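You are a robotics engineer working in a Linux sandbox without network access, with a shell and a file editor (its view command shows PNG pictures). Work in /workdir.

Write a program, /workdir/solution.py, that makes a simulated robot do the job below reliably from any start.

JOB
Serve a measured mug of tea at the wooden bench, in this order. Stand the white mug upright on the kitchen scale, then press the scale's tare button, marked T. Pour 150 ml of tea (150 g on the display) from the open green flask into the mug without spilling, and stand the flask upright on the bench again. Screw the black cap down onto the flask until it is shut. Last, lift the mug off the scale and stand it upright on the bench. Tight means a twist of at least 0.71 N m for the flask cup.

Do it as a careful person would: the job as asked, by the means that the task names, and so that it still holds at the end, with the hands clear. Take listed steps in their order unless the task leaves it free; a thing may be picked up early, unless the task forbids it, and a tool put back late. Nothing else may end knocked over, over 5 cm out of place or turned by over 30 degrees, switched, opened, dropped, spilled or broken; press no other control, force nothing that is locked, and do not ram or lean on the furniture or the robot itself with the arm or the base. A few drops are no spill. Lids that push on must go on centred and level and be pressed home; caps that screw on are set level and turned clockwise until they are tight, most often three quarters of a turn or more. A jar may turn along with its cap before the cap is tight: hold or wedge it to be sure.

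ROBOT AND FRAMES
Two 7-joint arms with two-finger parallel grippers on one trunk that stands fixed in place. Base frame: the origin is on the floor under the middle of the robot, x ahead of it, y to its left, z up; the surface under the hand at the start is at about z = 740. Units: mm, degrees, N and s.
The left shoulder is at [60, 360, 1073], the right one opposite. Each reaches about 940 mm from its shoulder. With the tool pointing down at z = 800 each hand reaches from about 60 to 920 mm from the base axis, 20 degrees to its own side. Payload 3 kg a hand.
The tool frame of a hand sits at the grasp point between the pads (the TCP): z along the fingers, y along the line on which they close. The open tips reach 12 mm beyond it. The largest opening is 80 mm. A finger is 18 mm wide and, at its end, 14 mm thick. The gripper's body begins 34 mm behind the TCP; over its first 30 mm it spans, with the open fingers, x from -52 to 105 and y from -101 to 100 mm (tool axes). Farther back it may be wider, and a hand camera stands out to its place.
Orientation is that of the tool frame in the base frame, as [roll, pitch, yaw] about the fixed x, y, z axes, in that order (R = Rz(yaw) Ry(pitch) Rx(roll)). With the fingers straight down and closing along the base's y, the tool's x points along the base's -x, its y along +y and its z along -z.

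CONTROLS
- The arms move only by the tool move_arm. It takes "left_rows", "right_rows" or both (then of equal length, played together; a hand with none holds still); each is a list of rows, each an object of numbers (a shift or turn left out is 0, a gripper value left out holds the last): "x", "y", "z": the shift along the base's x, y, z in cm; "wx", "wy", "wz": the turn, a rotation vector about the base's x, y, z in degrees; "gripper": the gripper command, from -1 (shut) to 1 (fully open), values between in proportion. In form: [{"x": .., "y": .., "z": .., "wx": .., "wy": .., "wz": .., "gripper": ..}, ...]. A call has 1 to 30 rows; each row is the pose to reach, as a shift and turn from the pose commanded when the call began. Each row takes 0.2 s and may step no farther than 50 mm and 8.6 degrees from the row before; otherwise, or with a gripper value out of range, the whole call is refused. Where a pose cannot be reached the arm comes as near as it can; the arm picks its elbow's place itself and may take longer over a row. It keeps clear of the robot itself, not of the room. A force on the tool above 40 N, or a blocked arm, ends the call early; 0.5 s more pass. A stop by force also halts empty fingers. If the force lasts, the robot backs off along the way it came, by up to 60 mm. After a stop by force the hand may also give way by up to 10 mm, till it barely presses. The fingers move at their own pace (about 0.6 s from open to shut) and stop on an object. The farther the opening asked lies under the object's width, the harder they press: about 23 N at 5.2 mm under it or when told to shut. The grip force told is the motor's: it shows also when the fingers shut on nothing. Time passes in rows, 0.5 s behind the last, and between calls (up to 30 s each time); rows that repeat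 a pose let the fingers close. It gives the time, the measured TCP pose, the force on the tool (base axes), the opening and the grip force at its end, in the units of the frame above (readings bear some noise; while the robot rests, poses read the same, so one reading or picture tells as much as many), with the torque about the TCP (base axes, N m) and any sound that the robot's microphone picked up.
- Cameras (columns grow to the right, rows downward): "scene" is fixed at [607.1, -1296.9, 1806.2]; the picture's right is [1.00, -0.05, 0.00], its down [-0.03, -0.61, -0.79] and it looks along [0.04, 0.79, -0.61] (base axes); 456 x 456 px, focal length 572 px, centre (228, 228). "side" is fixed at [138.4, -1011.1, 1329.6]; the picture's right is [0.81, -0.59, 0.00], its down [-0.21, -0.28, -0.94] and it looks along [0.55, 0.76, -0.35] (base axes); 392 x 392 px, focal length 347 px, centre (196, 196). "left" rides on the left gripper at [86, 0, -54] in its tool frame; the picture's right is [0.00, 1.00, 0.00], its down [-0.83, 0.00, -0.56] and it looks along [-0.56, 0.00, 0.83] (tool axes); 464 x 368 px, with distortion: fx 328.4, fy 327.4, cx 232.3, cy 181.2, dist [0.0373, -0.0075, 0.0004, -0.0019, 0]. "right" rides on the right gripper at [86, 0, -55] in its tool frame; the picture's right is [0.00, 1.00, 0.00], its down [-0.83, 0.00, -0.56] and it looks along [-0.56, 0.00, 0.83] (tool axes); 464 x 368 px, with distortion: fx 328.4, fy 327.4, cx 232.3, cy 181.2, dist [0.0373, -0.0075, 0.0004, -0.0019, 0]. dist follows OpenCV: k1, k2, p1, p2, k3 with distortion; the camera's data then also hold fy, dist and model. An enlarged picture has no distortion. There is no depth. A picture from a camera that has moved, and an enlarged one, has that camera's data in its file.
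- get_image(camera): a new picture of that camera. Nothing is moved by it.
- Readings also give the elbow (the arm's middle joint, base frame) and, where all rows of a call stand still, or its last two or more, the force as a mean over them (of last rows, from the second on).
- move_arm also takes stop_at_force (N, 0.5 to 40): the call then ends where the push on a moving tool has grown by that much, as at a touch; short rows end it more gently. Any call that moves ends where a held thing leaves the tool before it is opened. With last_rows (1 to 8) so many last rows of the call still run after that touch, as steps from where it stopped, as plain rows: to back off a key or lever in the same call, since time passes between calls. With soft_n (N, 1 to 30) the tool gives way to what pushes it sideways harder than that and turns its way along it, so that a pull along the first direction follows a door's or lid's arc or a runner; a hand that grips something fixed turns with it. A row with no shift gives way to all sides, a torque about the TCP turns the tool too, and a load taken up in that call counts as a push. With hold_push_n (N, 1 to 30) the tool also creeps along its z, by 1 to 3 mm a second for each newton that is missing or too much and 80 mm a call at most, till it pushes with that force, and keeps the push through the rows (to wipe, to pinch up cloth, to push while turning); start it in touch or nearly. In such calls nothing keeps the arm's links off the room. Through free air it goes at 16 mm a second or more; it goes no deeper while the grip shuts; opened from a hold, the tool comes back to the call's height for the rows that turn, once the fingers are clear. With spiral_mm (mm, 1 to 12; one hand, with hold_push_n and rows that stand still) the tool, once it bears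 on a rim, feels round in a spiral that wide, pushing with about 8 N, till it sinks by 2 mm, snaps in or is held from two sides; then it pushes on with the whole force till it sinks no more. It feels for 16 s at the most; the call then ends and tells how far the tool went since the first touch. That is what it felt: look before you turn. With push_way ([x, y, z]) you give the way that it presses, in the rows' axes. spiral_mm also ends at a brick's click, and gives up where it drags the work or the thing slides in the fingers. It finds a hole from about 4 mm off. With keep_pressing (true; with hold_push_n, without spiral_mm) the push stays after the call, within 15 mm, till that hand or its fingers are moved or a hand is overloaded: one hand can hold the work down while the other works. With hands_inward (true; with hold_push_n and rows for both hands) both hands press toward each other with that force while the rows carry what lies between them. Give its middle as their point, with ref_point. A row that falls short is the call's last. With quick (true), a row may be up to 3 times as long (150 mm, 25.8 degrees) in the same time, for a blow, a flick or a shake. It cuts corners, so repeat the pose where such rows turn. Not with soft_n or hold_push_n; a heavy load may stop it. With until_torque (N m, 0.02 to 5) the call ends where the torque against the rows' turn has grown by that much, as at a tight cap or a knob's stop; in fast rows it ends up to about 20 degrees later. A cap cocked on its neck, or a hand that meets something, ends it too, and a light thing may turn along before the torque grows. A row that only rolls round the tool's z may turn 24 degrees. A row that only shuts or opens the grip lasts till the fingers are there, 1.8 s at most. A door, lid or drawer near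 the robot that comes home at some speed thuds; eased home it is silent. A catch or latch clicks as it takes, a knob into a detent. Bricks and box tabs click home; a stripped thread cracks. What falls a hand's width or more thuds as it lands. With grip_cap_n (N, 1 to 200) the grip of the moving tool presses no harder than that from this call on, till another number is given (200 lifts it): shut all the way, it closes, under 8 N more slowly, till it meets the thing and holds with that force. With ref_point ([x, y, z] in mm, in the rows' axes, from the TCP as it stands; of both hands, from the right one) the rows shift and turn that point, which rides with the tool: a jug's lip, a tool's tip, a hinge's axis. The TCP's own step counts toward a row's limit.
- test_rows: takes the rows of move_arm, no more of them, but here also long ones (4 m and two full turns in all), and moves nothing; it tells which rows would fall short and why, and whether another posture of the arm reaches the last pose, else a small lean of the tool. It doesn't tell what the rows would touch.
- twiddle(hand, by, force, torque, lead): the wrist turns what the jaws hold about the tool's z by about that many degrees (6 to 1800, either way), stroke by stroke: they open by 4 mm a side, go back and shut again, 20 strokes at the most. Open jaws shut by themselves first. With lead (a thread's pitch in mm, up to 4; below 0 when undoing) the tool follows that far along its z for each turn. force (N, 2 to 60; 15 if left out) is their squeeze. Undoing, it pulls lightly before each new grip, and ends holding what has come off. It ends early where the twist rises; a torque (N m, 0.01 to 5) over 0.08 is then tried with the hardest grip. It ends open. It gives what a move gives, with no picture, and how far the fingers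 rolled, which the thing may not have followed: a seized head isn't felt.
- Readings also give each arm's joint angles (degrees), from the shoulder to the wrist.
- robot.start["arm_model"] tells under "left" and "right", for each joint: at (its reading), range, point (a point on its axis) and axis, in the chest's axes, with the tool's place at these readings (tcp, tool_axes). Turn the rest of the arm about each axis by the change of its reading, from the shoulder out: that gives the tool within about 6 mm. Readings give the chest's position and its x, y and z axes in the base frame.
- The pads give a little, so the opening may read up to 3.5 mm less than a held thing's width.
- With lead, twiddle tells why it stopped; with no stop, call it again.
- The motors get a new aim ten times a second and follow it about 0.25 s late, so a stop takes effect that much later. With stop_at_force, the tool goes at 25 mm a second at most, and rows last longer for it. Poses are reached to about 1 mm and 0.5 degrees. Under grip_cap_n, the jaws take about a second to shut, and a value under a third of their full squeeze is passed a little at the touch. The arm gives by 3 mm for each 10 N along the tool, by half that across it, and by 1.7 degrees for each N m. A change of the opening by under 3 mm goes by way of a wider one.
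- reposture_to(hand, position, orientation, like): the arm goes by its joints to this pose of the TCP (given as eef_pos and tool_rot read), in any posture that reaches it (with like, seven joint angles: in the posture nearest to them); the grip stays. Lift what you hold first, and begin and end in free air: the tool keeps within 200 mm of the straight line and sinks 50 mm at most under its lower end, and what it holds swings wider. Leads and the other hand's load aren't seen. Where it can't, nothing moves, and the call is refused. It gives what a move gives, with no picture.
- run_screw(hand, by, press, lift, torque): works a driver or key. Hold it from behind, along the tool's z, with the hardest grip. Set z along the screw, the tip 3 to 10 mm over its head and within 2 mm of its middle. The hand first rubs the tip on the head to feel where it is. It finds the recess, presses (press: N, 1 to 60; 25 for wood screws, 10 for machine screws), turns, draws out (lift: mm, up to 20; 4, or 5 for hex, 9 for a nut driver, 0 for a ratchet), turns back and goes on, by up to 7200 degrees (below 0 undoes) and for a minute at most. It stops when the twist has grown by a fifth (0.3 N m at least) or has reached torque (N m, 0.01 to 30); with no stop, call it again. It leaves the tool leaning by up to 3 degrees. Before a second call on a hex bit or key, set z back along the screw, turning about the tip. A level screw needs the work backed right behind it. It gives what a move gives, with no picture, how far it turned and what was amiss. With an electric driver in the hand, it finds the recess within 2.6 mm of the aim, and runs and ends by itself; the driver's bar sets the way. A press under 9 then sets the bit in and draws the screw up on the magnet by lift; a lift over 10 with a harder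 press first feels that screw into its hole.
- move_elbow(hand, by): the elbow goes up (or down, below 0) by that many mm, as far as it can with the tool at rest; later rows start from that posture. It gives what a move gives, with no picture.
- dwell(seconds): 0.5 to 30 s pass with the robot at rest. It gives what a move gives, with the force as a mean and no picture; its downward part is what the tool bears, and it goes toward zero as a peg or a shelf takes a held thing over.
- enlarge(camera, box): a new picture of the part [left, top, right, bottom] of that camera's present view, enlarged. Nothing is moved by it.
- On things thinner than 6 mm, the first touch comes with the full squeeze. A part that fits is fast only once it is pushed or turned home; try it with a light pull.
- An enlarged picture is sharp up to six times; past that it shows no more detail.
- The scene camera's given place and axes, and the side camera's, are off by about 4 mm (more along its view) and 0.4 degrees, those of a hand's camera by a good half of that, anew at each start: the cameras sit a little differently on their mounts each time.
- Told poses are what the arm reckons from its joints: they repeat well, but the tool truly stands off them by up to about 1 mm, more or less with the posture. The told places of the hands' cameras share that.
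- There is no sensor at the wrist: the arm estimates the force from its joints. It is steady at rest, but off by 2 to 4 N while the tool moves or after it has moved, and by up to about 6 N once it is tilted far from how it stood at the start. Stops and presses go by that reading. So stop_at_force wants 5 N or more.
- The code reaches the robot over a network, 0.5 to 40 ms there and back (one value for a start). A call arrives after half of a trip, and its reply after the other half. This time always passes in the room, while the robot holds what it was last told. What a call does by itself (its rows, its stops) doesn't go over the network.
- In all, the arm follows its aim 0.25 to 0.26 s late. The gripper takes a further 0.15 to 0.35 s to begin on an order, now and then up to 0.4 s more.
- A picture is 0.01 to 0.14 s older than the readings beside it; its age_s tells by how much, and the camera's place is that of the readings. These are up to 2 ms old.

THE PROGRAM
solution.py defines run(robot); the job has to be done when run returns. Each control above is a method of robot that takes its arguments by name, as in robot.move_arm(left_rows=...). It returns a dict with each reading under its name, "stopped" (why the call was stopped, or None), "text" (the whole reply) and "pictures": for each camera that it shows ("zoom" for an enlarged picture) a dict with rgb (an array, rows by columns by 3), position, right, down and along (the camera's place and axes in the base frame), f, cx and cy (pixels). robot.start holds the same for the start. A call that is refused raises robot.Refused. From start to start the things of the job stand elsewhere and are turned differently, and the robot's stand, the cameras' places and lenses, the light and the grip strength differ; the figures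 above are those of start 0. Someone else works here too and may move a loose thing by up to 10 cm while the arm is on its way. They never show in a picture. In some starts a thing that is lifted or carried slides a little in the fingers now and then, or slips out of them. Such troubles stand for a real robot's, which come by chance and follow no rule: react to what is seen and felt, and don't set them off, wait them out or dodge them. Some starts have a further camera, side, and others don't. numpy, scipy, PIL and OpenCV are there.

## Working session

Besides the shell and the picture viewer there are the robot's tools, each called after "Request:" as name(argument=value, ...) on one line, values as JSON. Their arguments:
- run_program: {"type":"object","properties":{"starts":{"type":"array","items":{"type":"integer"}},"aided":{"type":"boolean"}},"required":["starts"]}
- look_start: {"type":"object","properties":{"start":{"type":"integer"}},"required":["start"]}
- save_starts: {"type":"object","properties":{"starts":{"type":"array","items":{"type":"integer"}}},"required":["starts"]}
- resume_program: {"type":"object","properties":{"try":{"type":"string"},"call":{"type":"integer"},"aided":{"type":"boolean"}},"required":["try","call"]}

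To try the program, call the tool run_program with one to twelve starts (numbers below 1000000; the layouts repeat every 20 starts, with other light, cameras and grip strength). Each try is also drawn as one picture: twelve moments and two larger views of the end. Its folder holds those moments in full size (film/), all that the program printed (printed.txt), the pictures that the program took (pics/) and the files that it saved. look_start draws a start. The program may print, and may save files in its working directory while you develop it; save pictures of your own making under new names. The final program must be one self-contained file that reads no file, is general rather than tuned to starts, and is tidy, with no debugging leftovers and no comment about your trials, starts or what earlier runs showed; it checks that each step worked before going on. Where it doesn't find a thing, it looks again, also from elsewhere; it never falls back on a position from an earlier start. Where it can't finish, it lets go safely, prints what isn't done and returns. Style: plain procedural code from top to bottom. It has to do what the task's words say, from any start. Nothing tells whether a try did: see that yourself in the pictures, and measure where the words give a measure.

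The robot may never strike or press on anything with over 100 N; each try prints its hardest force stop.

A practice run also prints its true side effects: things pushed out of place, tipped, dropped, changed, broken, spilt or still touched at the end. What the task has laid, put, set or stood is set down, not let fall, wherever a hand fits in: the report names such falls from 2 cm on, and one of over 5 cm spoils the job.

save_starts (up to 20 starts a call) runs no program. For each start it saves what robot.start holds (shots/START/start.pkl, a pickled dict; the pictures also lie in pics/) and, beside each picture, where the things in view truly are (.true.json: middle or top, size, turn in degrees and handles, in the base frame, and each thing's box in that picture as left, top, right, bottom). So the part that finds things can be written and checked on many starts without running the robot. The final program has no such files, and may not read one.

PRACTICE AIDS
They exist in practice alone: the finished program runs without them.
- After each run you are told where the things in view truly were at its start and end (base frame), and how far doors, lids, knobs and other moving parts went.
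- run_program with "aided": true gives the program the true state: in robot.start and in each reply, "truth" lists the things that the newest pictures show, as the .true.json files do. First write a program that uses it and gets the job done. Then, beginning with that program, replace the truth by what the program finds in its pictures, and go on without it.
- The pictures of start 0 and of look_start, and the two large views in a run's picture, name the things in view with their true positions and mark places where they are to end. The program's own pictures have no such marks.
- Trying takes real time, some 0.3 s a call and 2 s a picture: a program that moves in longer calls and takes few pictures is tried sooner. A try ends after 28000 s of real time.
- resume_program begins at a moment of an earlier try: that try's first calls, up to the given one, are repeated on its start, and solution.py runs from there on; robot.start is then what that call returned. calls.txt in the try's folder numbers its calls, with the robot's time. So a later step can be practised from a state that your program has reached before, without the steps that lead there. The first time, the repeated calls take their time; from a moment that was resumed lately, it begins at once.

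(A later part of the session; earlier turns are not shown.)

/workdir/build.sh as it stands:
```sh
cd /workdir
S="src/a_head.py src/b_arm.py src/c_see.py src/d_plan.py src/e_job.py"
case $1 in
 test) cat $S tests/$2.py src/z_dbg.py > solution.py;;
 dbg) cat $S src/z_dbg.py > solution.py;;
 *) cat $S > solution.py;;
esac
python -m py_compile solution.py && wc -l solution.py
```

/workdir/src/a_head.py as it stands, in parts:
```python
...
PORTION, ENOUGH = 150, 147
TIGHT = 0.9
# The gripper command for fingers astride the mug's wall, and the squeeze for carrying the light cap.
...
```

```bash
cd /workdir && cat src/d_plan.py src/z_dbg.py; cat lg.sh; sh build.sh dbg
```

```text
# ---------------------------------------------------------------- grips and places

def rim_pose(foot, heading, side, lean):
    """Fingers astride the mug's wall, on the left (side 1) or right (side -1) of the heading."""
    along = toward(heading) * (5 * np.sin(np.radians(lean)))[..., None]
    return above((foot + 37 * toward(heading + 90 * side) - along, tool(heading, lean)), RIM_GRIP + lean / 2)


def body_pose(foot, heading, height):
    """Level fingers round the flask's body."""
    return foot + height * UP - 5 * toward(heading), level(heading)


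def pour_pose(tip, heading, foot_rise, hand_rise):
    """The flask tipped toward the mug, with its lip over the mug once the tea can reach it."""
    turn, height = level(heading, tip), POUR_GRIP + held['slide']
    lip = turn.apply([MOUTH - height, 25, 5])
    place = world['mug'] + toward(heading + 90) * (14 + np.interp(tip, [0, 30, 50, 60], [140, 55, 10, 0])) - lip
    for_foot = 27 + height * np.cos(np.radians(tip)) + 38 * np.sin(np.radians(tip)) + foot_rise
    place[..., 2] = PAN + np.maximum(np.maximum(for_foot, 127 + hand_rise), 122 - lip[..., 2])
    return place, turn


def button_pose(heading, lean):
    """The lowest edge of the shut fingers on the tare button."""
    turn = tool(heading, lean)
    edge = np.stack(np.broadcast_arrays(np.minimum(lean, 7), 0, 12), -1)
    return on_scale(BUTTON) - turn.apply(edge), turn


def plan_mug(spots, spot_costs):
    """How to take the mug and where to set it down: heading, side, lean, spot and heading there."""
    index, first, side, lean, second = grid(range(len(spots)), range(-80, 81, 20), (1, -1),
                                            (0, 10, 20, 28, 36), range(-45, 46, 15)).T
    goals = spots[index.astype(int)]
    cost = spot_costs[index.astype(int)] + (lean / 15) ** 2 + (first / 60) ** 2 + (second / 45) ** 2
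    first += bearing(world['mug'] - shoulder('right'))
    second += bearing(goals - shoulder('right'))
    cost += 4 * np.maximum(60 - abs(wrap(world['handle'] - first - 90 * side)), 0)
    to_button = wrap(world['handle'] + second - first - bearing(on_scale(BUTTON) - goals))
    cost += (goals[:, 2] > BENCH) * 8 * np.maximum(1 - abs(to_button) / 70, 0)
    take, put = rim_pose(world['mug'], first, side, lean), rim_pose(goals, second, side, lean)
    taking, joints = strain('right', [back(take, 70), take], DOWN_POSTURE, ('mug',), 36)
    putting, _ = strain('right', [above(take, 45), above(put, 30)], joints, ('mug', 'handle'), 36, 'mug', parts=3)
    best = cheapest(cost + 0.5 * taking + putting, 'carry the mug')
    return first[best], side[best], lean[best], goals[best], second[best]


def plan_press():
    heading, lean = grid(range(-30, 91, 15), range(10, 51, 8)).T
    press = button_pose(heading, lean)
    cost, _ = strain('right', [above(press, 60), press], DOWN_POSTURE, gap=0)
    best = cheapest(cost + (lean / 25) ** 2, 'press the tare button')
    return heading[best], lean[best]


def plan_watch(attempt):
    """A view of the display from the front right, out of the left arm's way and of the window's glare."""
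    heading, elevation, distance = grid((30, 45, 60, 75), (44, 52, 60), (320, 380, 440)).T
    pose = view(on_scale(DISPLAY), heading, elevation, distance)
    cost, _ = strain('right', [pose], DOWN_POSTURE)
    wanted = (45, 30, 60)[attempt % 3]
    best = cheapest(cost + ((heading - wanted) / 10) ** 2 + ((elevation - 52) / 6) ** 2 + ((distance - 380) / 50) ** 2,
                    'watch the display')
    return pose[0][best], pose[1][best]


def body_costs(hand, feet, slant, height):
    """Cost and heading of gripping the flask at each foot, slanting inward from the line to the shoulder."""
    heading = bearing(feet - shoulder(hand)) + SIDE[hand] * slant
    pose = body_pose(feet, heading, height)
    start, _ = solve(hand, ready(hand), LEVEL_POSTURE[None], 30)
    route = [above(back(pose, 95), 130), back(pose, 95), pose]
    cost, _ = strain(hand, route, start, ('flask',), alone=True)
    return cost + ((slant - 40) / 20) ** 2, heading


def plan_body_grip(hand, height):
    cost, heading = body_costs(hand, world['flask'], np.arange(-20, 111, 5.0), height)
    return heading[cheapest(cost, 'grip the flask')]


def plan_pour():
    """The hand's heading while it pours, and how far the flask's foot and the hand must rise to clear the cap."""
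    styles = grid(range(-6, 25, 6), (0, 25, 50), (0, 12, 25, 40))
    route = [pour_pose(tip, *styles.T) for tip in (0, 30, 60, 90)]
    cost, _ = strain('left', route, joints_of('left'), ('flask', 'mug', 'handle'), 74, 'flask', parts=3, alone=True)
    return styles[cheapest(cost + (((styles - [16, 0, 0]) / [8, 30, 10]) ** 2).sum(1), 'pour')]


def closing_costs(spots):
    """How awkward it is at each spot for the right hand to steady the flask and for the left to put the cap on."""
    slants = np.arange(20, 81, 15.0)
    holding, _ = body_costs('right', np.repeat(spots, len(slants), 0), np.tile(slants, len(spots)), HOLD_GRIP)
    over_neck = spots + 330 * UP, tool(bearing(spots - shoulder('left')))
    capping, _ = strain('left', [over_neck], DOWN_POSTURE, ('flask',), alone=True)
    crowding = 0 if is_capped() else (np.maximum(200 - apart(spots, world['cap']), 0) / 9) ** 2
    return holding.reshape(len(spots), -1).min(1) + capping + crowding


def plan_stand():
    """A free place for the flask that suits the work still to come, and the left hand's heading there."""
    spots = grid(range(440, 781, 20), range(-100, 341, 20), [BENCH])
    room = spot_room(spots, ('flask',))
    spots, room = spots[room > 55], room[room > 55]
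    slants = np.arange(20, 81, 15.0)
    feet = np.repeat(spots, len(slants), 0)
    leaving, heading = body_costs('left', feet, np.tile(slants, len(spots)), POUR_GRIP)
    from_cap = off_line(world['cap'], spots, spots - [300, 0, 0])
    from_mug_arm = off_line(spots, shoulder('right'), world['mug'])
    cost = (closing_costs(spots) + (np.maximum(90 - room, 0) / 15) ** 2 + apart(spots, pose_of('left')[0]) / 200
            + (np.maximum(230 - from_cap, 0) / 20) ** 2 + (np.maximum(260 - from_mug_arm, 0) / 30) ** 2)
    best = cheapest(np.repeat(cost, len(slants)) + leaving, 'stand the flask')
    return feet[best], heading[best]


def cap_costs():
    """Costs and headings of gripping the upright cap from straight above."""
    slant = np.arange(-90, 91, 15.0)
    heading = bearing(world['cap'] - shoulder('left')) + slant
    pose = np.tile(world['cap'] + CAP_GRIP * UP, (len(slant), 1)), tool(heading)
    cost, _ = strain('left', [above(pose, 100), pose], DOWN_POSTURE, ('cap',))
    return cost + (slant / 50) ** 2, heading


def plan_cap_view():
    slant, elevation = grid(range(-60, 61, 30), (56, 42, 28)).T
    pose = view(world['cap'] + 33 * UP, bearing(world['cap'] - shoulder('left')) + slant, elevation, 220)
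    cost, _ = strain('left', [pose], DOWN_POSTURE)
    best = cheapest(cost + (slant / 50) ** 2 + ((56 - elevation) / 14) ** 2, 'look at the cap')
    return pose[0][best], pose[1][best]


def cap_route(opening, first, spot, second):
    """The hand's poses from the cap to a new spot, with a quarter turn on the way unless the cap is upright."""
    poses = []
    for part, rise, tip in ((0, 0, 0), (0, 30, 0), (0.6, 30, 28), (1, 30, 48), (1, 30, 70), (1, 30, 90), (1, 0, 90)):
        turn = tool(first + part * (second - first), 28 - tip * (opening[2] >= 0))
        middle = world['cap'] + part * (spot - world['cap']) + (35 + rise) * UP
        poses.append((middle - turn.apply([9, 0, 24] if opening[2] else [-18, 0, 16]), turn))
    return poses


def plan_cap_move(opening):
    """The heading for picking up the stray cap, a free spot for it, and the heading there."""
    ahead = bearing(world['cap'] - shoulder('left'))
    firsts = ahead + np.arange(-150, 61, 30) if opening[2] else bearing(opening) + np.arange(-360, 361, 180)
    seconds = (-30, 0, 30) if opening[2] < 0 else (-130, -110, -90)
    spots = grid(range(440, 741, 60), range(40, 521, 60), [BENCH])
    spot_costs = (np.maximum(170 - spot_room(spots, ('cap',)), 0) / 20) ** 2 + apart(spots, world['cap']) / 80
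    index, first, second = grid(spot_costs.argsort()[:12], firsts[abs(firsts - ahead + 55) < 165], seconds).T
    goals = spots[index.astype(int)]
    second += bearing(goals - shoulder('left'))
    route = cap_route(opening, first, goals, second)
    spin = [(pose_of('left')[0] + 0 * goals, tool(part * first)) for part in (0, 0.5, 1)]
    picking, joints = strain('left', spin + [back(route[0], 110), route[0]], joints_of('left'), ('cap',), parts=3)
    putting, _ = strain('left', route[1:] + [back(route[-1], 80)], joints, ('cap',), load='cap', parts=3)
    wrong_way = toward(first) @ opening < -0.5
    best = cheapest((picking + putting) / 2 + spot_costs[index.astype(int)] + 40 * wrong_way, 'move the cap')
    return first[best], goals[best], second[best]


def bench_spots():
    """Some free places for the mug, near the scale and toward the right arm, with their costs."""
    spots = grid(range(400, 861, 40), range(-600, 1, 40), [BENCH])
    cost = ((np.maximum(130 - spot_room(spots, ('mug', 'handle')), 0) / 6) ** 2 + apart(spots, world['mug']) / 100
            + (np.maximum(abs(apart(spots, shoulder('right')) - 630) - 80, 0) / 30) ** 2)
    order = cost.argsort()[:3]
    return spots[order], cost[order]


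def pan_spots():
    """The middle of the pan and places a little nearer, for a scale at the end of the arm's reach."""
    nearer = np.array([0.0, 12, 24])
    return world['scale'] - np.outer(nearer, toward(bearing(world['scale'] - shoulder('right')))), (nearer / 9) ** 2


# ================= development wrapper
import pickle, sys as _sys, time as _time
LOGF = open('log.txt', 'w'); TRUTH = globals().get('TRUTH', {}); _PICS = []; _LAST = {}
_KEY = {'mug': 'mug', 'flask': 'vacuum flask', 'cap': 'flask cup'}
class _Spy:
    def __init__(s, r): s._r = r; s.start = r.start; s.Refused = r.Refused; s.n = 0; s.note(r.start)
    def note(s, r):
        T = {t['name']: t for t in r.get('truth', [])}; TRUTH.update(T); return T
    def __getattr__(s, name):
        f = getattr(s._r, name)
        def g(**kw):
            fr = _sys._getframe(1); st = []
            while fr and fr.f_code.co_name not in ('_run', 'run'):
                if fr.f_code.co_name not in ('call', 'glide', 'glide_on', 'see', 'g', '<lambda>', '<listcomp>', '<dictcomp>'): st.append(fr.f_code.co_name)
                fr = fr.f_back
            r = f(**kw); s.n += 1; T = s.note(r); where = '/'.join(st[::-1])
            if name in ('get_image', 'enlarge'):
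                _PICS.append(dict(n=s.n, pic=list(r['pictures'].values())[0] if name == 'get_image' or s.n % 4 == 0 else None, cam=kw['camera'], kind=name, where=where, truth=T, world=dict(world), shift=dict(mounts), held=[held['hand']] if held else [], load=dict(held),
                                  state={k: v for k, v in state.items() if k.startswith(HANDS)}))
                if name == 'get_image': LOGF.write('%d pic %s %s\n' % (s.n, kw['camera'], where))
            else:
                h = kw.get('hand') or ('left' if 'left_rows' in kw else 'right'); fm = lambda v: ','.join('%.0f' % a for a in v)
                line = '%d %.0fs %s %s p=%s F=%s w=%.1f q=%s' % (s.n, r['clock'], where, h[0], fm(r[h + '_eef_pos']), fm(r[h + '_wrist_force']), r[h + '_grip_width'], fm(r[h + '_joint angles']))
                if load_of(h) and _KEY[load_of(h)] in T:
                    t = T[_KEY[load_of(h)]]; R = Rotation.from_euler('xyz', r[h + '_tool_rot'], degrees=True)
                    line += ' IN=%s tilt=%s' % (fm(R.inv().apply(np.array(t['centre']) - r[h + '_eef_pos'])), t.get('tilt'))
                for k, v in r.items():
                    if v and (k in ('stopped', 'heard') or not (k.startswith(('left_', 'right_', 'chest')) or 'joints allow' in k or k in ('text', 'clock', 'truth', 'pictures'))): line += ' [%s: %s]' % (k, str(v)[:150])
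                line += ''.join(' {%s}' % l for l in r['text'].splitlines() if ':' not in l and l.strip())
                LOGF.write(line + '\n')
            for k, n in list(_KEY.items()) + [('scale', 'kitchen scale pan')]:
                if n in T:
                    p = np.array(T[n].get('centre', T[n].get('top')), float)
                    if k in _LAST and k != held.get('name') and np.linalg.norm(p - _LAST[k]) > 4: LOGF.write('   JUMP %s %s -> %s yaw %s tilt %s\n' % (k, _LAST[k], p, T[n].get('yaw'), T[n].get('tilt')))
                    _LAST[k] = p
            LOGF.flush(); return r
        return g
def _true(name):
    k = {'neck': 'flask'}.get(name, name); t = TRUTH.get(_KEY.get(k, 'kitchen scale pan'))
    if not t: return np.full(3, np.nan)
    p = np.array(t.get('centre', t.get('top')), float) - [0, 0, {'mug': 47, 'flask': 126, 'cap': 33}.get(k, 0)]
    return p - 19 * toward(t['yaw']) if k == 'mug' else p
_measure, _search = measure, search; _S = {}
def search(pictures, name, feet, turns=(0,)):
    r = _search(pictures, name, feet, turns); _S[name] = r[0]
    if name == 'handle': LOGF.write('   HANDLE %s true %s s=%.2f\n' % (r[2], TRUTH.get('mug', {}).get('yaw'), r[0]))
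    elif len(pictures) > 1 and 700 < r[1][2] < 800: LOGF.write('   FIND %s s=%.2f %s e=%.0f\n' % (name, r[0], r[1], apart(r[1], _true(name))))
    return r
def measure(picture, name, feet, ways):
    try: f = _measure(picture, name, feet, ways)
    except Trouble: LOGF.write('   MEASURE %s failed s=%.2f\n' % (name, _S[name])); raise
    LOGF.write('   MEASURE %s s=%.2f %s e=%s\n' % (name, _S[name], f.round(1), (f - _true(name)).round(1))); return f
_check = check_load; _see = see
def check_load(robot):
    g = {}
    def tr(frame, event, arg):
        if frame.f_code is not _check.__code__: return None
        def loc(frame, event, arg):
            if 'scores' in frame.f_locals: g.update(frame.f_locals)
            return loc
        return loc
    _sys.settrace(tr)
    try: _check(robot)
    finally:
        _sys.settrace(None)
        if g: LOGF.write('   LOAD %s s=%.2f %s\n' % (g['name'], g['scores'].max(), g['offsets'][g['scores'].argmax()]))
_read = read_display
def read_display(robot):
    g = _read(robot); LOGF.write('   read %s tip %.1f t %.1f\n' % (g, np.degrees(np.arccos(np.clip(pose_of("left")[1].as_matrix()[2, 0], -1, 1))), state['clock'])); return g
_run = run
def run(robot):
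    import builtins
    def pr(*a):
        builtins.print(*a); LOGF.write('PRINT ' + ' '.join(map(str, a)) + '\n')
    globals()['print'] = pr
    try: _run(_Spy(robot))
    finally: pickle.dump(_PICS, open('pics.pkl', 'wb')); LOGF.close()
for d in "$@"; do echo "== $d"; grep -a "JUMP\|{\|While\|Not done\|out of reach\|MISS" $d/log.txt | cut -c1-210; grep -a "read\|POURED" $d/log.txt | awk '/POURED/{printf "[%s] ",$3; next} $2!="'"'0g'"'" && $4>70 {gsub(/[g'"'"']/,"",$2); printf "%s@%s ",$2,$4}' | cut -c1-600; echo; grep -a "IN=" $d/log.txt | sed 's/^\([0-9]*\) [0-9]*s \([a-z_]*\).*IN=\([^ ]*\) tilt=\([0-9.]*\).*/\2 \3 \1/' | awk '{split($2,a,","); if($1!=p||(a[1]-x)^2+(a[2]-y)^2+(a[3]-z)^2>6){printf "%s%s#%s ",($1!=p?"| ":""),$2,$3; x=a[1];y=a[2];z=a[3]} p=$1}'; echo; done
1353 solution.py
```

```bash
cd /workdir && sed -i 's/^TIGHT = 0.9/TIGHT = 1.0/' src/a_head.py && sh build.sh dbg
```

```text
1353 solution.py
```

Request:
run_program(starts=[112,113,114,115,116,117,118,119,120,121,122,123], aided=true)

```text
start 112: the program ran to its end; ended at 307 s after 261 calls; force stops 0; side effects: none; picture: runs/025_start112/film.png
truly, at the start (base frame, mm): mug middle [559.0, -148.0, 787.0], turned -96.0 degrees; kitchen scale pan top [891.0, 0.0, 758.0], turned -90.0 degrees; kitchen scale tare button middle [787.0, -55.0, 759.0], slid to -0.0 (shut 0.0, open 2.0); vacuum flask middle [821.0, 400.0, 866.0], turned 97.0 degrees; side bench top [690.0, 50.0, 740.0], turned 90.0 degrees; flask cup middle [570.0, 350.0, 773.0], turned 90.0 degrees
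truly, at the end (base frame, mm): mug middle [755.0, -255.0, 787.0], turned -100.0 degrees; kitchen scale pan top [891.0, 0.0, 758.0], turned -90.0 degrees; kitchen scale tare button middle [787.0, -55.0, 759.0], slid to -0.0 (shut 0.0, open 2.0); vacuum flask middle [514.0, 117.0, 866.0], turned 93.0 degrees; side bench top [690.0, 50.0, 740.0], turned 90.0 degrees; flask cup middle [514.0, 117.0, 972.0], turned 81.0 degrees
truly, parts that move: kitchen scale tare button slides from 0 (shut) to 2 (open) mm: -0 at the start, -0 to 1.3 on the way, -0 at the end
POURED 151 83.00046899727597
CAP [-1.94018875e+00 -5.43351179e-02  1.99724229e+02]
Done: 151 g of tea served, flask shut.

start 113: the program ran to its end; ended at 306 s after 262 calls; force stops 0; side effects: none; picture: runs/025_start113/film.png
truly, at the start (base frame, mm): mug middle [725.0, -392.0, 787.0], turned 34.0 degrees; kitchen scale pan top [748.0, -59.0, 758.0], turned -90.0 degrees; kitchen scale tare button middle [644.0, -114.0, 759.0], slid to -0.0 (shut 0.0, open 2.0); vacuum flask middle [513.0, 207.0, 866.0], turned 97.0 degrees; side bench top [690.0, 50.0, 740.0], turned 90.0 degrees
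truly, at the end (base frame, mm): mug middle [777.0, -276.0, 787.0], turned 25.0 degrees; kitchen scale pan top [748.0, -59.0, 758.0], turned -90.0 degrees; kitchen scale tare button middle [644.0, -114.0, 759.0], slid to -0.0 (shut 0.0, open 2.0); vacuum flask middle [539.0, 118.0, 866.0], turned 98.0 degrees; side bench top [690.0, 50.0, 740.0], turned 90.0 degrees; flask cup middle [539.0, 118.0, 972.0], turned 70.0 degrees
truly, parts that move: kitchen scale tare button slides from 0 (shut) to 2 (open) mm: -0 at the start, -0 to 1.4 on the way, -0 at the end
POURED 153 83.63283709226738
CAP [-2.39578305e+00 -1.48932215e-01  1.99593388e+02]
Done: 153 g of tea served, flask shut.

start 114: the program ran to its end; ended at 328 s after 255 calls; force stops 0; side effects: none; picture: runs/025_start114/film.png
truly, at the start (base frame, mm): mug middle [513.0, -402.0, 787.0], turned 33.0 degrees; kitchen scale pan top [636.0, -100.0, 758.0], turned -90.0 degrees; kitchen scale tare button middle [532.0, -155.0, 759.0], slid to -0.0 (shut 0.0, open 2.0); vacuum flask middle [489.0, 259.0, 866.0], turned 133.0 degrees; side bench top [740.0, -50.0, 740.0], turned 90.0 degrees; flask cup middle [620.0, 250.0, 773.0], turned 90.0 degrees
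truly, at the end (base frame, mm): mug middle [658.0, -316.0, 787.0], turned 19.0 degrees; kitchen scale pan top [636.0, -100.0, 758.0], turned -90.0 degrees; kitchen scale tare button middle [532.0, -155.0, 759.0], slid to -0.0 (shut 0.0, open 2.0); vacuum flask middle [537.0, 56.0, 866.0], turned 111.0 degrees; side bench top [740.0, -50.0, 740.0], turned 90.0 degrees; flask cup middle [537.0, 56.0, 972.0], turned 86.0 degrees
truly, parts that move: kitchen scale tare button slides from 0 (shut) to 2 (open) mm: -0 at the start, -0 to 1.4 on the way, -0 at the end
POURED 151 83.7695907840854
CAP [-3.87642199e+00 -1.71900953e-01  1.99173931e+02]
Done: 151 g of tea served, flask shut.

start 115: the program ran to its end; ended at 292 s after 269 calls; force stops 0; side effects: none; picture: runs/025_start115/film.png
truly, at the start (base frame, mm): mug middle [541.0, -274.0, 787.0], turned 16.0 degrees; kitchen scale pan top [798.0, -206.0, 758.0], turned -90.0 degrees; kitchen scale tare button middle [694.0, -261.0, 759.0], slid to -0.0 (shut 0.0, open 2.0); vacuum flask middle [658.0, -41.0, 866.0], turned -134.0 degrees; side bench top [740.0, 0.0, 740.0], turned 90.0 degrees
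truly, at the end (base frame, mm): mug middle [777.0, -445.0, 787.0], turned -21.0 degrees; kitchen scale pan top [798.0, -206.0, 758.0], turned -90.0 degrees; kitchen scale tare button middle [694.0, -261.0, 759.0], slid to -0.0 (shut 0.0, open 2.0); vacuum flask middle [657.0, 38.0, 866.0], turned -126.0 degrees; side bench top [740.0, 0.0, 740.0], turned 90.0 degrees; flask cup middle [657.0, 38.0, 972.0], turned 76.0 degrees
truly, parts that move: kitchen scale tare button slides from 0 (shut) to 2 (open) mm: -0 at the start, -0 to 1.4 on the way, -0 at the end
POURED 154 83.67590868354432
CAP [-3.19482360e+00  1.21233203e-01  1.98984980e+02]
Done: 154 g of tea served, flask shut.

start 116: the program ran to its end; ended at 318 s after 263 calls; force stops 0; side effects: none; picture: runs/025_start116/film.png
truly, at the start (base frame, mm): mug middle [736.0, -317.0, 787.0], turned -61.0 degrees; kitchen scale pan top [686.0, 0.0, 758.0], turned -90.0 degrees; kitchen scale tare button middle [582.0, -55.0, 759.0], slid to -0.0 (shut 0.0, open 2.0); vacuum flask middle [466.0, 37.0, 866.0], turned 100.0 degrees; side bench top [690.0, 50.0, 740.0], turned 90.0 degrees; kitchen scale middle [668.0, 0.0, 749.0], turned -90.0 degrees
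truly, at the end (base frame, mm): mug middle [698.0, -240.0, 787.0], turned -13.0 degrees; kitchen scale pan top [686.0, 0.0, 758.0], turned -90.0 degrees; kitchen scale tare button middle [582.0, -55.0, 759.0], slid to -0.0 (shut 0.0, open 2.0); vacuum flask middle [500.0, 159.0, 866.0], turned 137.0 degrees; side bench top [690.0, 50.0, 740.0], turned 90.0 degrees; flask cup middle [500.0, 159.0, 972.0], turned 86.0 degrees
truly, parts that move: kitchen scale tare button slides from 0 (shut) to 2 (open) mm: -0 at the start, -0 to 1.5 on the way, -0 at the end
POURED 150 83.61185572573382
CAP [-5.84868469e-02  1.10456725e-01  1.98751083e+02]
Done: 150 g of tea served, flask shut.

start 117: the program ran to its end; ended at 293 s after 266 calls; force stops 0; side effects: none; picture: runs/025_start117/film.png
truly, at the start (base frame, mm): mug middle [556.0, -386.0, 787.0], turned 47.0 degrees; kitchen scale pan top [720.0, -50.0, 758.0], turned -90.0 degrees; kitchen scale tare button middle [616.0, -105.0, 759.0], slid to -0.0 (shut 0.0, open 2.0); vacuum flask middle [615.0, 201.0, 866.0], turned 78.0 degrees; side bench top [790.0, 0.0, 740.0], turned 90.0 degrees; flask cup middle [670.0, 300.0, 773.0], turned 90.0 degrees
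truly, at the end (base frame, mm): mug middle [738.0, -277.0, 787.0], turned 18.0 degrees; kitchen scale pan top [720.0, -50.0, 758.0], turned -90.0 degrees; kitchen scale tare button middle [616.0, -105.0, 759.0], slid to -0.0 (shut 0.0, open 2.0); vacuum flask middle [578.0, 117.0, 866.0], turned 71.0 degrees; side bench top [790.0, 0.0, 740.0], turned 90.0 degrees; flask cup middle [578.0, 117.0, 972.0], turned 85.0 degrees
truly, parts that move: kitchen scale tare button slides from 0 (shut) to 2 (open) mm: -0 at the start, -0 to 1.6 on the way, -0 at the end
POURED 153 83.61998582175814
CAP [ -2.33653736  -0.51401307 199.39892616]
Done: 153 g of tea served, flask shut.

start 118: the program ran to its end; ended at 297 s after 261 calls; force stops 0; side effects: none; picture: runs/025_start118/film.png
truly, at the start (base frame, mm): mug middle [665.0, -400.0, 787.0], turned -73.0 degrees; kitchen scale pan top [848.0, -118.0, 758.0], turned -90.0 degrees; kitchen scale tare button middle [744.0, -173.0, 759.0], slid to -0.0 (shut 0.0, open 2.0); vacuum flask middle [558.0, 151.0, 866.0], turned 151.0 degrees; side bench top [790.0, 50.0, 740.0], turned 90.0 degrees; flask cup middle [670.0, 350.0, 773.0], turned 90.0 degrees
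truly, at the end (base frame, mm): mug middle [770.0, -374.0, 787.0], turned -58.0 degrees; kitchen scale pan top [848.0, -118.0, 758.0], turned -90.0 degrees; kitchen scale tare button middle [744.0, -173.0, 759.0], slid to -0.0 (shut 0.0, open 2.0); vacuum flask middle [678.0, 99.0, 866.0], turned 160.0 degrees; side bench top [790.0, 50.0, 740.0], turned 90.0 degrees; flask cup middle [678.0, 99.0, 972.0], turned 81.0 degrees
truly, parts that move: kitchen scale tare button slides from 0 (shut) to 2 (open) mm: -0 at the start, -0 to 1.4 on the way, -0 at the end
POURED 152 83.73397534637958
CAP [-2.61167763e+00  1.81672621e-02  1.99343536e+02]
Done: 152 g of tea served, flask shut.

start 119: the program ran to its end; ended at 304 s after 257 calls; force stops 0; side effects: none; picture: runs/025_start119/film.png
truly, at the start (base frame, mm): mug middle [717.0, -351.0, 787.0], turned -68.0 degrees; kitchen scale pan top [686.0, -50.0, 758.0], turned -90.0 degrees; kitchen scale tare button middle [582.0, -105.0, 759.0], slid to -0.0 (shut 0.0, open 2.0); vacuum flask middle [545.0, 385.0, 866.0], turned 154.0 degrees; side bench top [540.0, 0.0, 740.0], turned 90.0 degrees; kitchen scale middle [668.0, -50.0, 749.0], turned -90.0 degrees; flask cup middle [420.0, 300.0, 773.0], turned 90.0 degrees
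truly, at the end (base frame, mm): mug middle [698.0, -280.0, 787.0], turned -4.0 degrees; kitchen scale pan top [686.0, -50.0, 758.0], turned -90.0 degrees; kitchen scale tare button middle [582.0, -105.0, 759.0], slid to -0.0 (shut 0.0, open 2.0); vacuum flask middle [500.0, 99.0, 866.0], turned 122.0 degrees; side bench top [540.0, 0.0, 740.0], turned 90.0 degrees; flask cup middle [500.0, 99.0, 972.0], turned 120.0 degrees
truly, parts that move: kitchen scale tare button slides from 0 (shut) to 2 (open) mm: -0 at the start, -0 to 1.5 on the way, -0 at the end
POURED 150 83.40665068562775
CAP [  0.3250595   -0.46721425 199.35133946]
Done: 150 g of tea served, flask shut.

start 120: the program ran to its end; ended at 361 s after 304 calls; force stops 0; side effects: none; picture: runs/025_start120/film.png
truly, at the start (base frame, mm): mug middle [518.0, -269.0, 787.0], turned -147.0 degrees; kitchen scale pan top [798.0, -2.0, 758.0], turned -90.0 degrees; kitchen scale tare button middle [694.0, -57.0, 759.0], slid to -0.0 (shut 0.0, open 2.0); vacuum flask middle [779.0, 238.0, 866.0], turned 141.0 degrees; side bench top [740.0, 0.0, 740.0], turned 90.0 degrees; flask cup middle [620.0, 300.0, 773.0], turned 90.0 degrees
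truly, at the end (base frame, mm): mug middle [744.0, -239.0, 787.0], turned 165.0 degrees; kitchen scale pan top [798.0, -2.0, 758.0], turned -90.0 degrees; kitchen scale tare button middle [694.0, -57.0, 759.0], slid to -0.0 (shut 0.0, open 2.0); vacuum flask middle [538.0, 97.0, 866.0], turned 141.0 degrees; side bench top [740.0, 0.0, 740.0], turned 90.0 degrees; flask cup middle [538.0, 97.0, 972.0], turned 83.0 degrees
truly, parts that move: kitchen scale tare button slides from 0 (shut) to 2 (open) mm: -0 at the start, -0 to 1.6 on the way, -0 at the end
POURED 150 83.45438304706718
While trying to screw the cap on: the cap has slid in the fingers.
CAP [-1.22966607e+00  3.63738627e-02  1.98804264e+02]
Done: 150 g of tea served, flask shut.

start 121: the program ran to its end; ended at 302 s after 271 calls; force stops 0; side effects: none; picture: runs/025_start121/film.png
truly, at the start (base frame, mm): mug middle [697.0, -223.0, 787.0], turned 100.0 degrees; kitchen scale pan top [913.0, -50.0, 758.0], turned -90.0 degrees; kitchen scale tare button middle [809.0, -105.0, 759.0], slid to -0.0 (shut 0.0, open 2.0); vacuum flask middle [688.0, 105.0, 866.0], turned 50.0 degrees; side bench top [790.0, 0.0, 740.0], turned 90.0 degrees; flask cup middle [670.0, 300.0, 773.0], turned 90.0 degrees
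truly, at the end (base frame, mm): mug middle [762.0, -266.0, 787.0], turned 83.0 degrees; kitchen scale pan top [913.0, -50.0, 758.0], turned -90.0 degrees; kitchen scale tare button middle [809.0, -105.0, 759.0], slid to -0.0 (shut 0.0, open 2.0); vacuum flask middle [603.0, 98.0, 866.0], turned 51.0 degrees; side bench top [790.0, 0.0, 740.0], turned 90.0 degrees; flask cup middle [603.0, 98.0, 972.0], turned 81.0 degrees
truly, parts that move: kitchen scale tare button slides from 0 (shut) to 2 (open) mm: -0 at the start, -0 to 1.5 on the way, -0 at the end
POURED 152 83.81939808066251
CAP [1.97271826e+00 5.54363978e-02 1.99107913e+02]
Done: 152 g of tea served, flask shut.

start 122: the program ran to its end; ended at 308 s after 268 calls; force stops 0; side effects: none; picture: runs/025_start122/film.png
truly, at the start (base frame, mm): mug middle [634.0, -425.0, 787.0], turned -111.0 degrees; kitchen scale pan top [607.0, -100.0, 758.0], turned -90.0 degrees; kitchen scale tare button middle [503.0, -155.0, 759.0], slid to -0.0 (shut 0.0, open 2.0); vacuum flask middle [563.0, 118.0, 866.0], turned 141.0 degrees; side bench top [740.0, -50.0, 740.0], turned 90.0 degrees; flask cup middle [620.0, 250.0, 773.0], turned 90.0 degrees; kitchen scale middle [589.0, -100.0, 749.0], turned -90.0 degrees
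truly, at the end (base frame, mm): mug middle [657.0, -320.0, 787.0], turned -5.0 degrees; kitchen scale pan top [607.0, -100.0, 758.0], turned -90.0 degrees; kitchen scale tare button middle [503.0, -155.0, 759.0], slid to -0.0 (shut 0.0, open 2.0); vacuum flask middle [520.0, 79.0, 866.0], turned 157.0 degrees; side bench top [740.0, -50.0, 740.0], turned 90.0 degrees; flask cup middle [520.0, 79.0, 972.0], turned 81.0 degrees
truly, parts that move: kitchen scale tare button slides from 0 (shut) to 2 (open) mm: -0 at the start, -0 to 1.5 on the way, -0 at the end
POURED 150 83.27891212121624
CAP [ -0.42100972  -0.41471292 199.03026886]
Done: 150 g of tea served, flask shut.

start 123: the program ran to its end; ended at 308 s after 260 calls; force stops 0; side effects: none; picture: runs/025_start123/film.png
truly, at the start (base frame, mm): mug middle [793.0, -385.0, 787.0], turned -132.0 degrees; kitchen scale pan top [904.0, -100.0, 758.0], turned -90.0 degrees; kitchen scale tare button middle [800.0, -155.0, 759.0], slid to -0.0 (shut 0.0, open 2.0); vacuum flask middle [689.0, -26.0, 866.0], turned -163.0 degrees; side bench top [790.0, -50.0, 740.0], turned 90.0 degrees; flask cup middle [670.0, 250.0, 773.0], turned 90.0 degrees
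truly, at the end (base frame, mm): mug middle [757.0, -336.0, 787.0], turned -100.0 degrees; kitchen scale pan top [904.0, -100.0, 758.0], turned -90.0 degrees; kitchen scale tare button middle [800.0, -155.0, 759.0], slid to -0.0 (shut 0.0, open 2.0); vacuum flask middle [600.0, 37.0, 866.0], turned -143.0 degrees; side bench top [790.0, -50.0, 740.0], turned 90.0 degrees; flask cup middle [600.0, 37.0, 972.0], turned 93.0 degrees
truly, parts that move: kitchen scale tare button slides from 0 (shut) to 2 (open) mm: -0 at the start, -0 to 1.5 on the way, -0 at the end
POURED 148 83.45944164713553
CAP [  1.31394706   0.81533925 199.55601036]
Done: 148 g of tea served, flask shut.
```

```bash
cd /workdir; grep -a "JUMP" runs/02[35]*/log.txt | grep -av "cap\|flask" | cut -c1-160 | head -30; echo; grep -a "While" runs/0*/printed.txt | sed 's/[0-9]* mm//' | cut -d: -f2- | sort | uniq -c | sort -rn | head -40; sh build.sh final; awk 'length>120{print FILENAME": "FNR": "length}' src/[a-e]_[hasjp]*.py; python -m pyflakes solution.py 2>&1 | head
```

```text
runs/023_start104/log.txt:   JUMP mug [ 632. -248.  787.] -> [ 647. -297.  787.] yaw -166.0 tilt 0
runs/023_start104/log.txt:   JUMP mug [ 649. -300.  787.] -> [ 656. -323.  787.] yaw -165.0 tilt 0
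runs/023_start107/log.txt:   JUMP mug [ 513. -250.  787.] -> [ 549. -296.  788.] yaw 137.0 tilt 0
runs/023_start107/log.txt:   JUMP mug [ 549. -297.  787.] -> [ 573. -327.  787.] yaw 137.0 tilt 0
runs/025_start122/log.txt:   JUMP mug [ 625. -100.  806.] -> [ 621. -100.  805.] yaw -23.0 tilt 0

     21 While trying to screw the cap on: the left hand fell short by .
     20 While trying to screw the cap on: no room or reach to grip the flask.
     14 While trying to screw the cap on: test drop.
      6 While trying to screw the cap on: the cap has slipped out of the fingers.
      5 While trying to screw the cap on: no room or reach to take the cap.
      4 While trying to stand the mug on the scale: the mug has moved by .
      4 While trying to screw the cap on: the fingers met the cap on their way in.
      4 While trying to screw the cap on: no room or reach to look at the cap.
      4 While letting go: the left hand fell short by .
      4 While 4 no room or reach to take the cap
      4 While 10 no room or reach to take the cap
      3 While trying to pour the tea: the flask cannot be found.
      3 While cap the left hand was stopped: stopped in row 6 (left hand): the held thing left the tool; the commanded pose is now the measured one
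      2 While trying to screw the cap on: the cap does not go over the neck.
      2 While trying to pour the tea: the flask has moved by .
      2 While the cap has slipped out of the fingers
      2 While mug the mug is not to be seen where it should be
      2 While clearing the mug cannot be found
      2 While cap no room or reach to take the cap
      2 While 200 no room or reach to take the cap
      1 While trying to stand the mug on the scale: the mug is not to be seen where it should be.
      1 While trying to stand the mug on the scale: the grip on the mug is  wide.
      1 While trying to stand the mug on the bench: the mug has slid in the fingers.
      1 While trying to screw the cap on: the left hand was stopped: stopped in row 9 (left hand): the held thing left the tool; the commanded pose is now the measured one.
      1 While trying to screw the cap on: the left hand was stopped: stopped in row 28 (left hand): the held thing left the tool; the commanded pose is now the measured one.
      1 While trying to screw the cap on: the left hand was stopped: stopped in row 11 (left hand): the held thing left the tool; the commanded pose is now the measured one.
      1 While trying to screw the cap on: the flask has slid in the fingers.
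      1 While trying to screw the cap on: the cap has slid in the fingers.
      1 While trying to screw the cap on: the cap does not get tight.
      1 While trying to pour the tea: the flask is empty at 11 g.
      1 While no room or reach to turn the cap over
      1 While 4 the left hand was stopped: stopped in row 7 (left hand): the held thing left the tool; the commanded pose is now the measured one
      1 While 4 the left hand was stopped: stopped in row 4 (left hand): the held thing left the tool; the commanded pose is now the measured one
      1 While 10 the left hand was stopped: stopped in row 8 (left hand): the held thing left the tool; the commanded pose is now the measured one
      1 While 10 the left hand was stopped: stopped in row 7 (left hand): the held thing left the tool; the commanded pose is now the measured one
1275 solution.py
src/b_arm.py: 28: 121
src/b_arm.py: 104: 121
src/c_see.py: 262: 126
src/c_see.py: 321: 129
src/c_see.py: 333: 125
src/e_job.py: 109: 122
python3.13: No module named pyflakes
```

View /workdir/runs/025_start120/film.png

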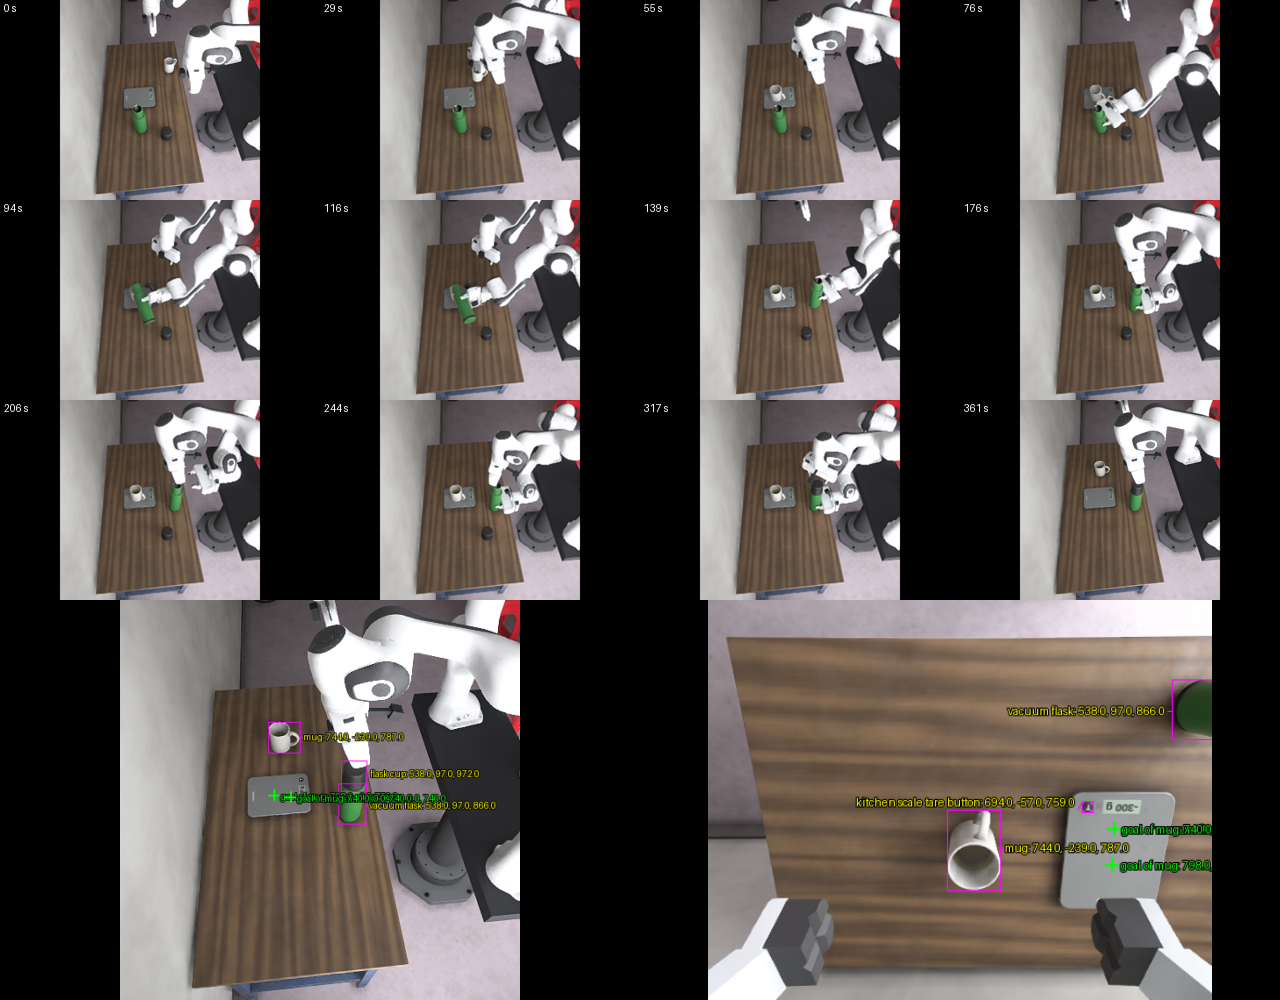

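```bash
cd /workdir && cat ins.sh; sh ins.sh runs/025_* | cut -c1-330; grep -a "{" runs/025*/log.txt | cut -c1-260 | head
```

```text
for d in "$@"; do echo "== $d"; grep -a "JUMP\|{\|While\|Not done\|out of reach\|thud" $d/log.txt | sed 's/ q=[^ ]*//' | cut -c1-170 | head -12; grep -a "IN=" $d/log.txt | sed 's/^\([0-9]*\) [0-9]*s \([a-z_]*\)[^ ]* . p=[^,]*,[^,]*,\([0-9]*\).*IN=\([^ ]*\) tilt=\([0-9.]*\).*/\2 \4 \1 \5 \3/' | awk '{split($2,a,","); if($1!=p||(a[1]-x)^2+(a[2]-y)^2+(a[3]-z)^2>6){printf "%s%s#%s(t%s,z%s) ",($1!=p?"| ":""),$2,$3,$4,$5; x=a[1];y=a[2];z=a[3]} p=$1}'; echo; done
== runs/025_start112
   JUMP flask [821. 400. 866.] -> [824. 403. 867.] yaw 97.0 tilt 2
   JUMP cap [514. 119. 976.] -> [518. 119. 975.] yaw -73.0 tilt 1
   JUMP cap [518. 119. 975.] -> [515. 119. 972.] yaw 80.0 tilt 0
| 22,-51,28#17(t2,z858) | -7,0,3#63(t2,z918) | -0,-0,5#215(t0,z808) | 27,-52,30#246(t2,z863) 
== runs/025_start113
   JUMP flask [540. 121. 866.] -> [536. 121. 867.] yaw 104.0 tilt 0
   JUMP cap [540. 121. 976.] -> [536. 120. 976.] yaw 79.0 tilt 0
   JUMP cap [536. 120. 976.] -> [542. 122. 975.] yaw -76.0 tilt 1
   JUMP cap [542. 122. 975.] -> [538. 120. 972.] yaw 72.0 tilt 0
| -17,41,21#15(t2,z842) | -9,-1,6#59(t0,z920) -12,-1,7#79(t66,z885) | -0,1,5#214(t0,z809) | -17,42,21#247(t2,z843) 
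== runs/025_start114
   JUMP cap [541.  59. 975.] -> [538.  59. 972.] yaw 87.0 tilt 0
| -18,41,22#14(t2,z843) | -8,1,6#58(t0,z919) | -0,-0,6#205(t0,z809) | -17,41,21#240(t2,z843) 
== runs/025_start115
   JUMP cap [658.  41. 976.] -> [662.  41. 975.] yaw -75.0 tilt 1
   JUMP cap [662.  41. 975.] -> [658.  41. 972.] yaw 75.0 tilt 0
| -17,37,21#15(t2,z843) | -10,0,5#63(t0,z920) | -0,0,6#222(t1,z810) | -17,-41,20#254(t2,z843) 
== runs/025_start116
| -15,-43,21#16(t2,z844) | -8,-1,6#65(t1,z920) | -1,0,7#215(t0,z809) | -17,-43,22#248(t2,z844) 
== runs/025_start117
   JUMP cap [577. 120. 976.] -> [582. 120. 975.] yaw -72.0 tilt 1
   JUMP cap [582. 120. 975.] -> [577. 119. 972.] yaw 86.0 tilt 0
| -17,40,21#14(t2,z843) | -10,0,6#62(t0,z920) | 0,-1,5#217(t0,z809) | -17,39,22#251(t2,z843) 
== runs/025_start118
   JUMP cap [683.  99. 976.] -> [679.  98. 976.] yaw 87.0 tilt 0
   JUMP cap [682.  99. 975.] -> [679.  99. 972.] yaw 84.0 tilt 0
| -6,-50,27#14(t1,z849) | -9,-0,6#58(t0,z920) | 1,-0,5#215(t0,z809) | -5,-52,28#246(t2,z849) 
== runs/025_start119
   JUMP cap [497. 100. 976.] -> [502. 101. 975.] yaw -30.0 tilt 1
   JUMP cap [502. 101. 975.] -> [500.  99. 972.] yaw 120.0 tilt 0
| -5,-48,39#16(t5,z848) -7,-50,38#22(t4,z860) | -9,-0,5#61(t0,z920) | 0,-0,5#208(t0,z809) | -18,-39,22#242(t2,z842) 
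== runs/025_start120
PRINT While trying to screw the cap on: the cap has slid in the fingers.
| 21,41,23#15(t2,z848) 22,43,25#23(t2,z852) | -9,1,6#64(t0,z919) | 3,-0,36#214(t0,z808) | 4,0,34#216(t0,z807) | -1,-0,6#256(t0,z809) | 20,43,22#289(t2,z848) 
== runs/025_start121
| 16,52,37#15(t2,z861) | -9,1,5#60(t0,z920) | 0,-0,6#222(t0,z809) | 19,53,35#256(t2,z861) 
== runs/025_start122
   JUMP mug [ 625. -100.  806.] -> [ 621. -100.  805.] yaw -23.0 tilt 0
| -2,-48,37#14(t6,z849) -5,-48,37#25(t2,z842) | -9,1,5#60(t0,z919) | -1,1,6#218(t0,z809) | -17,-38,22#252(t2,z843) 
== runs/025_start123
| 25,-50,27#14(t2,z858) | -9,1,6#58(t1,z920) | 0,0,5#213(t0,z809) | 19,-53,30#245(t2,z857) 
```

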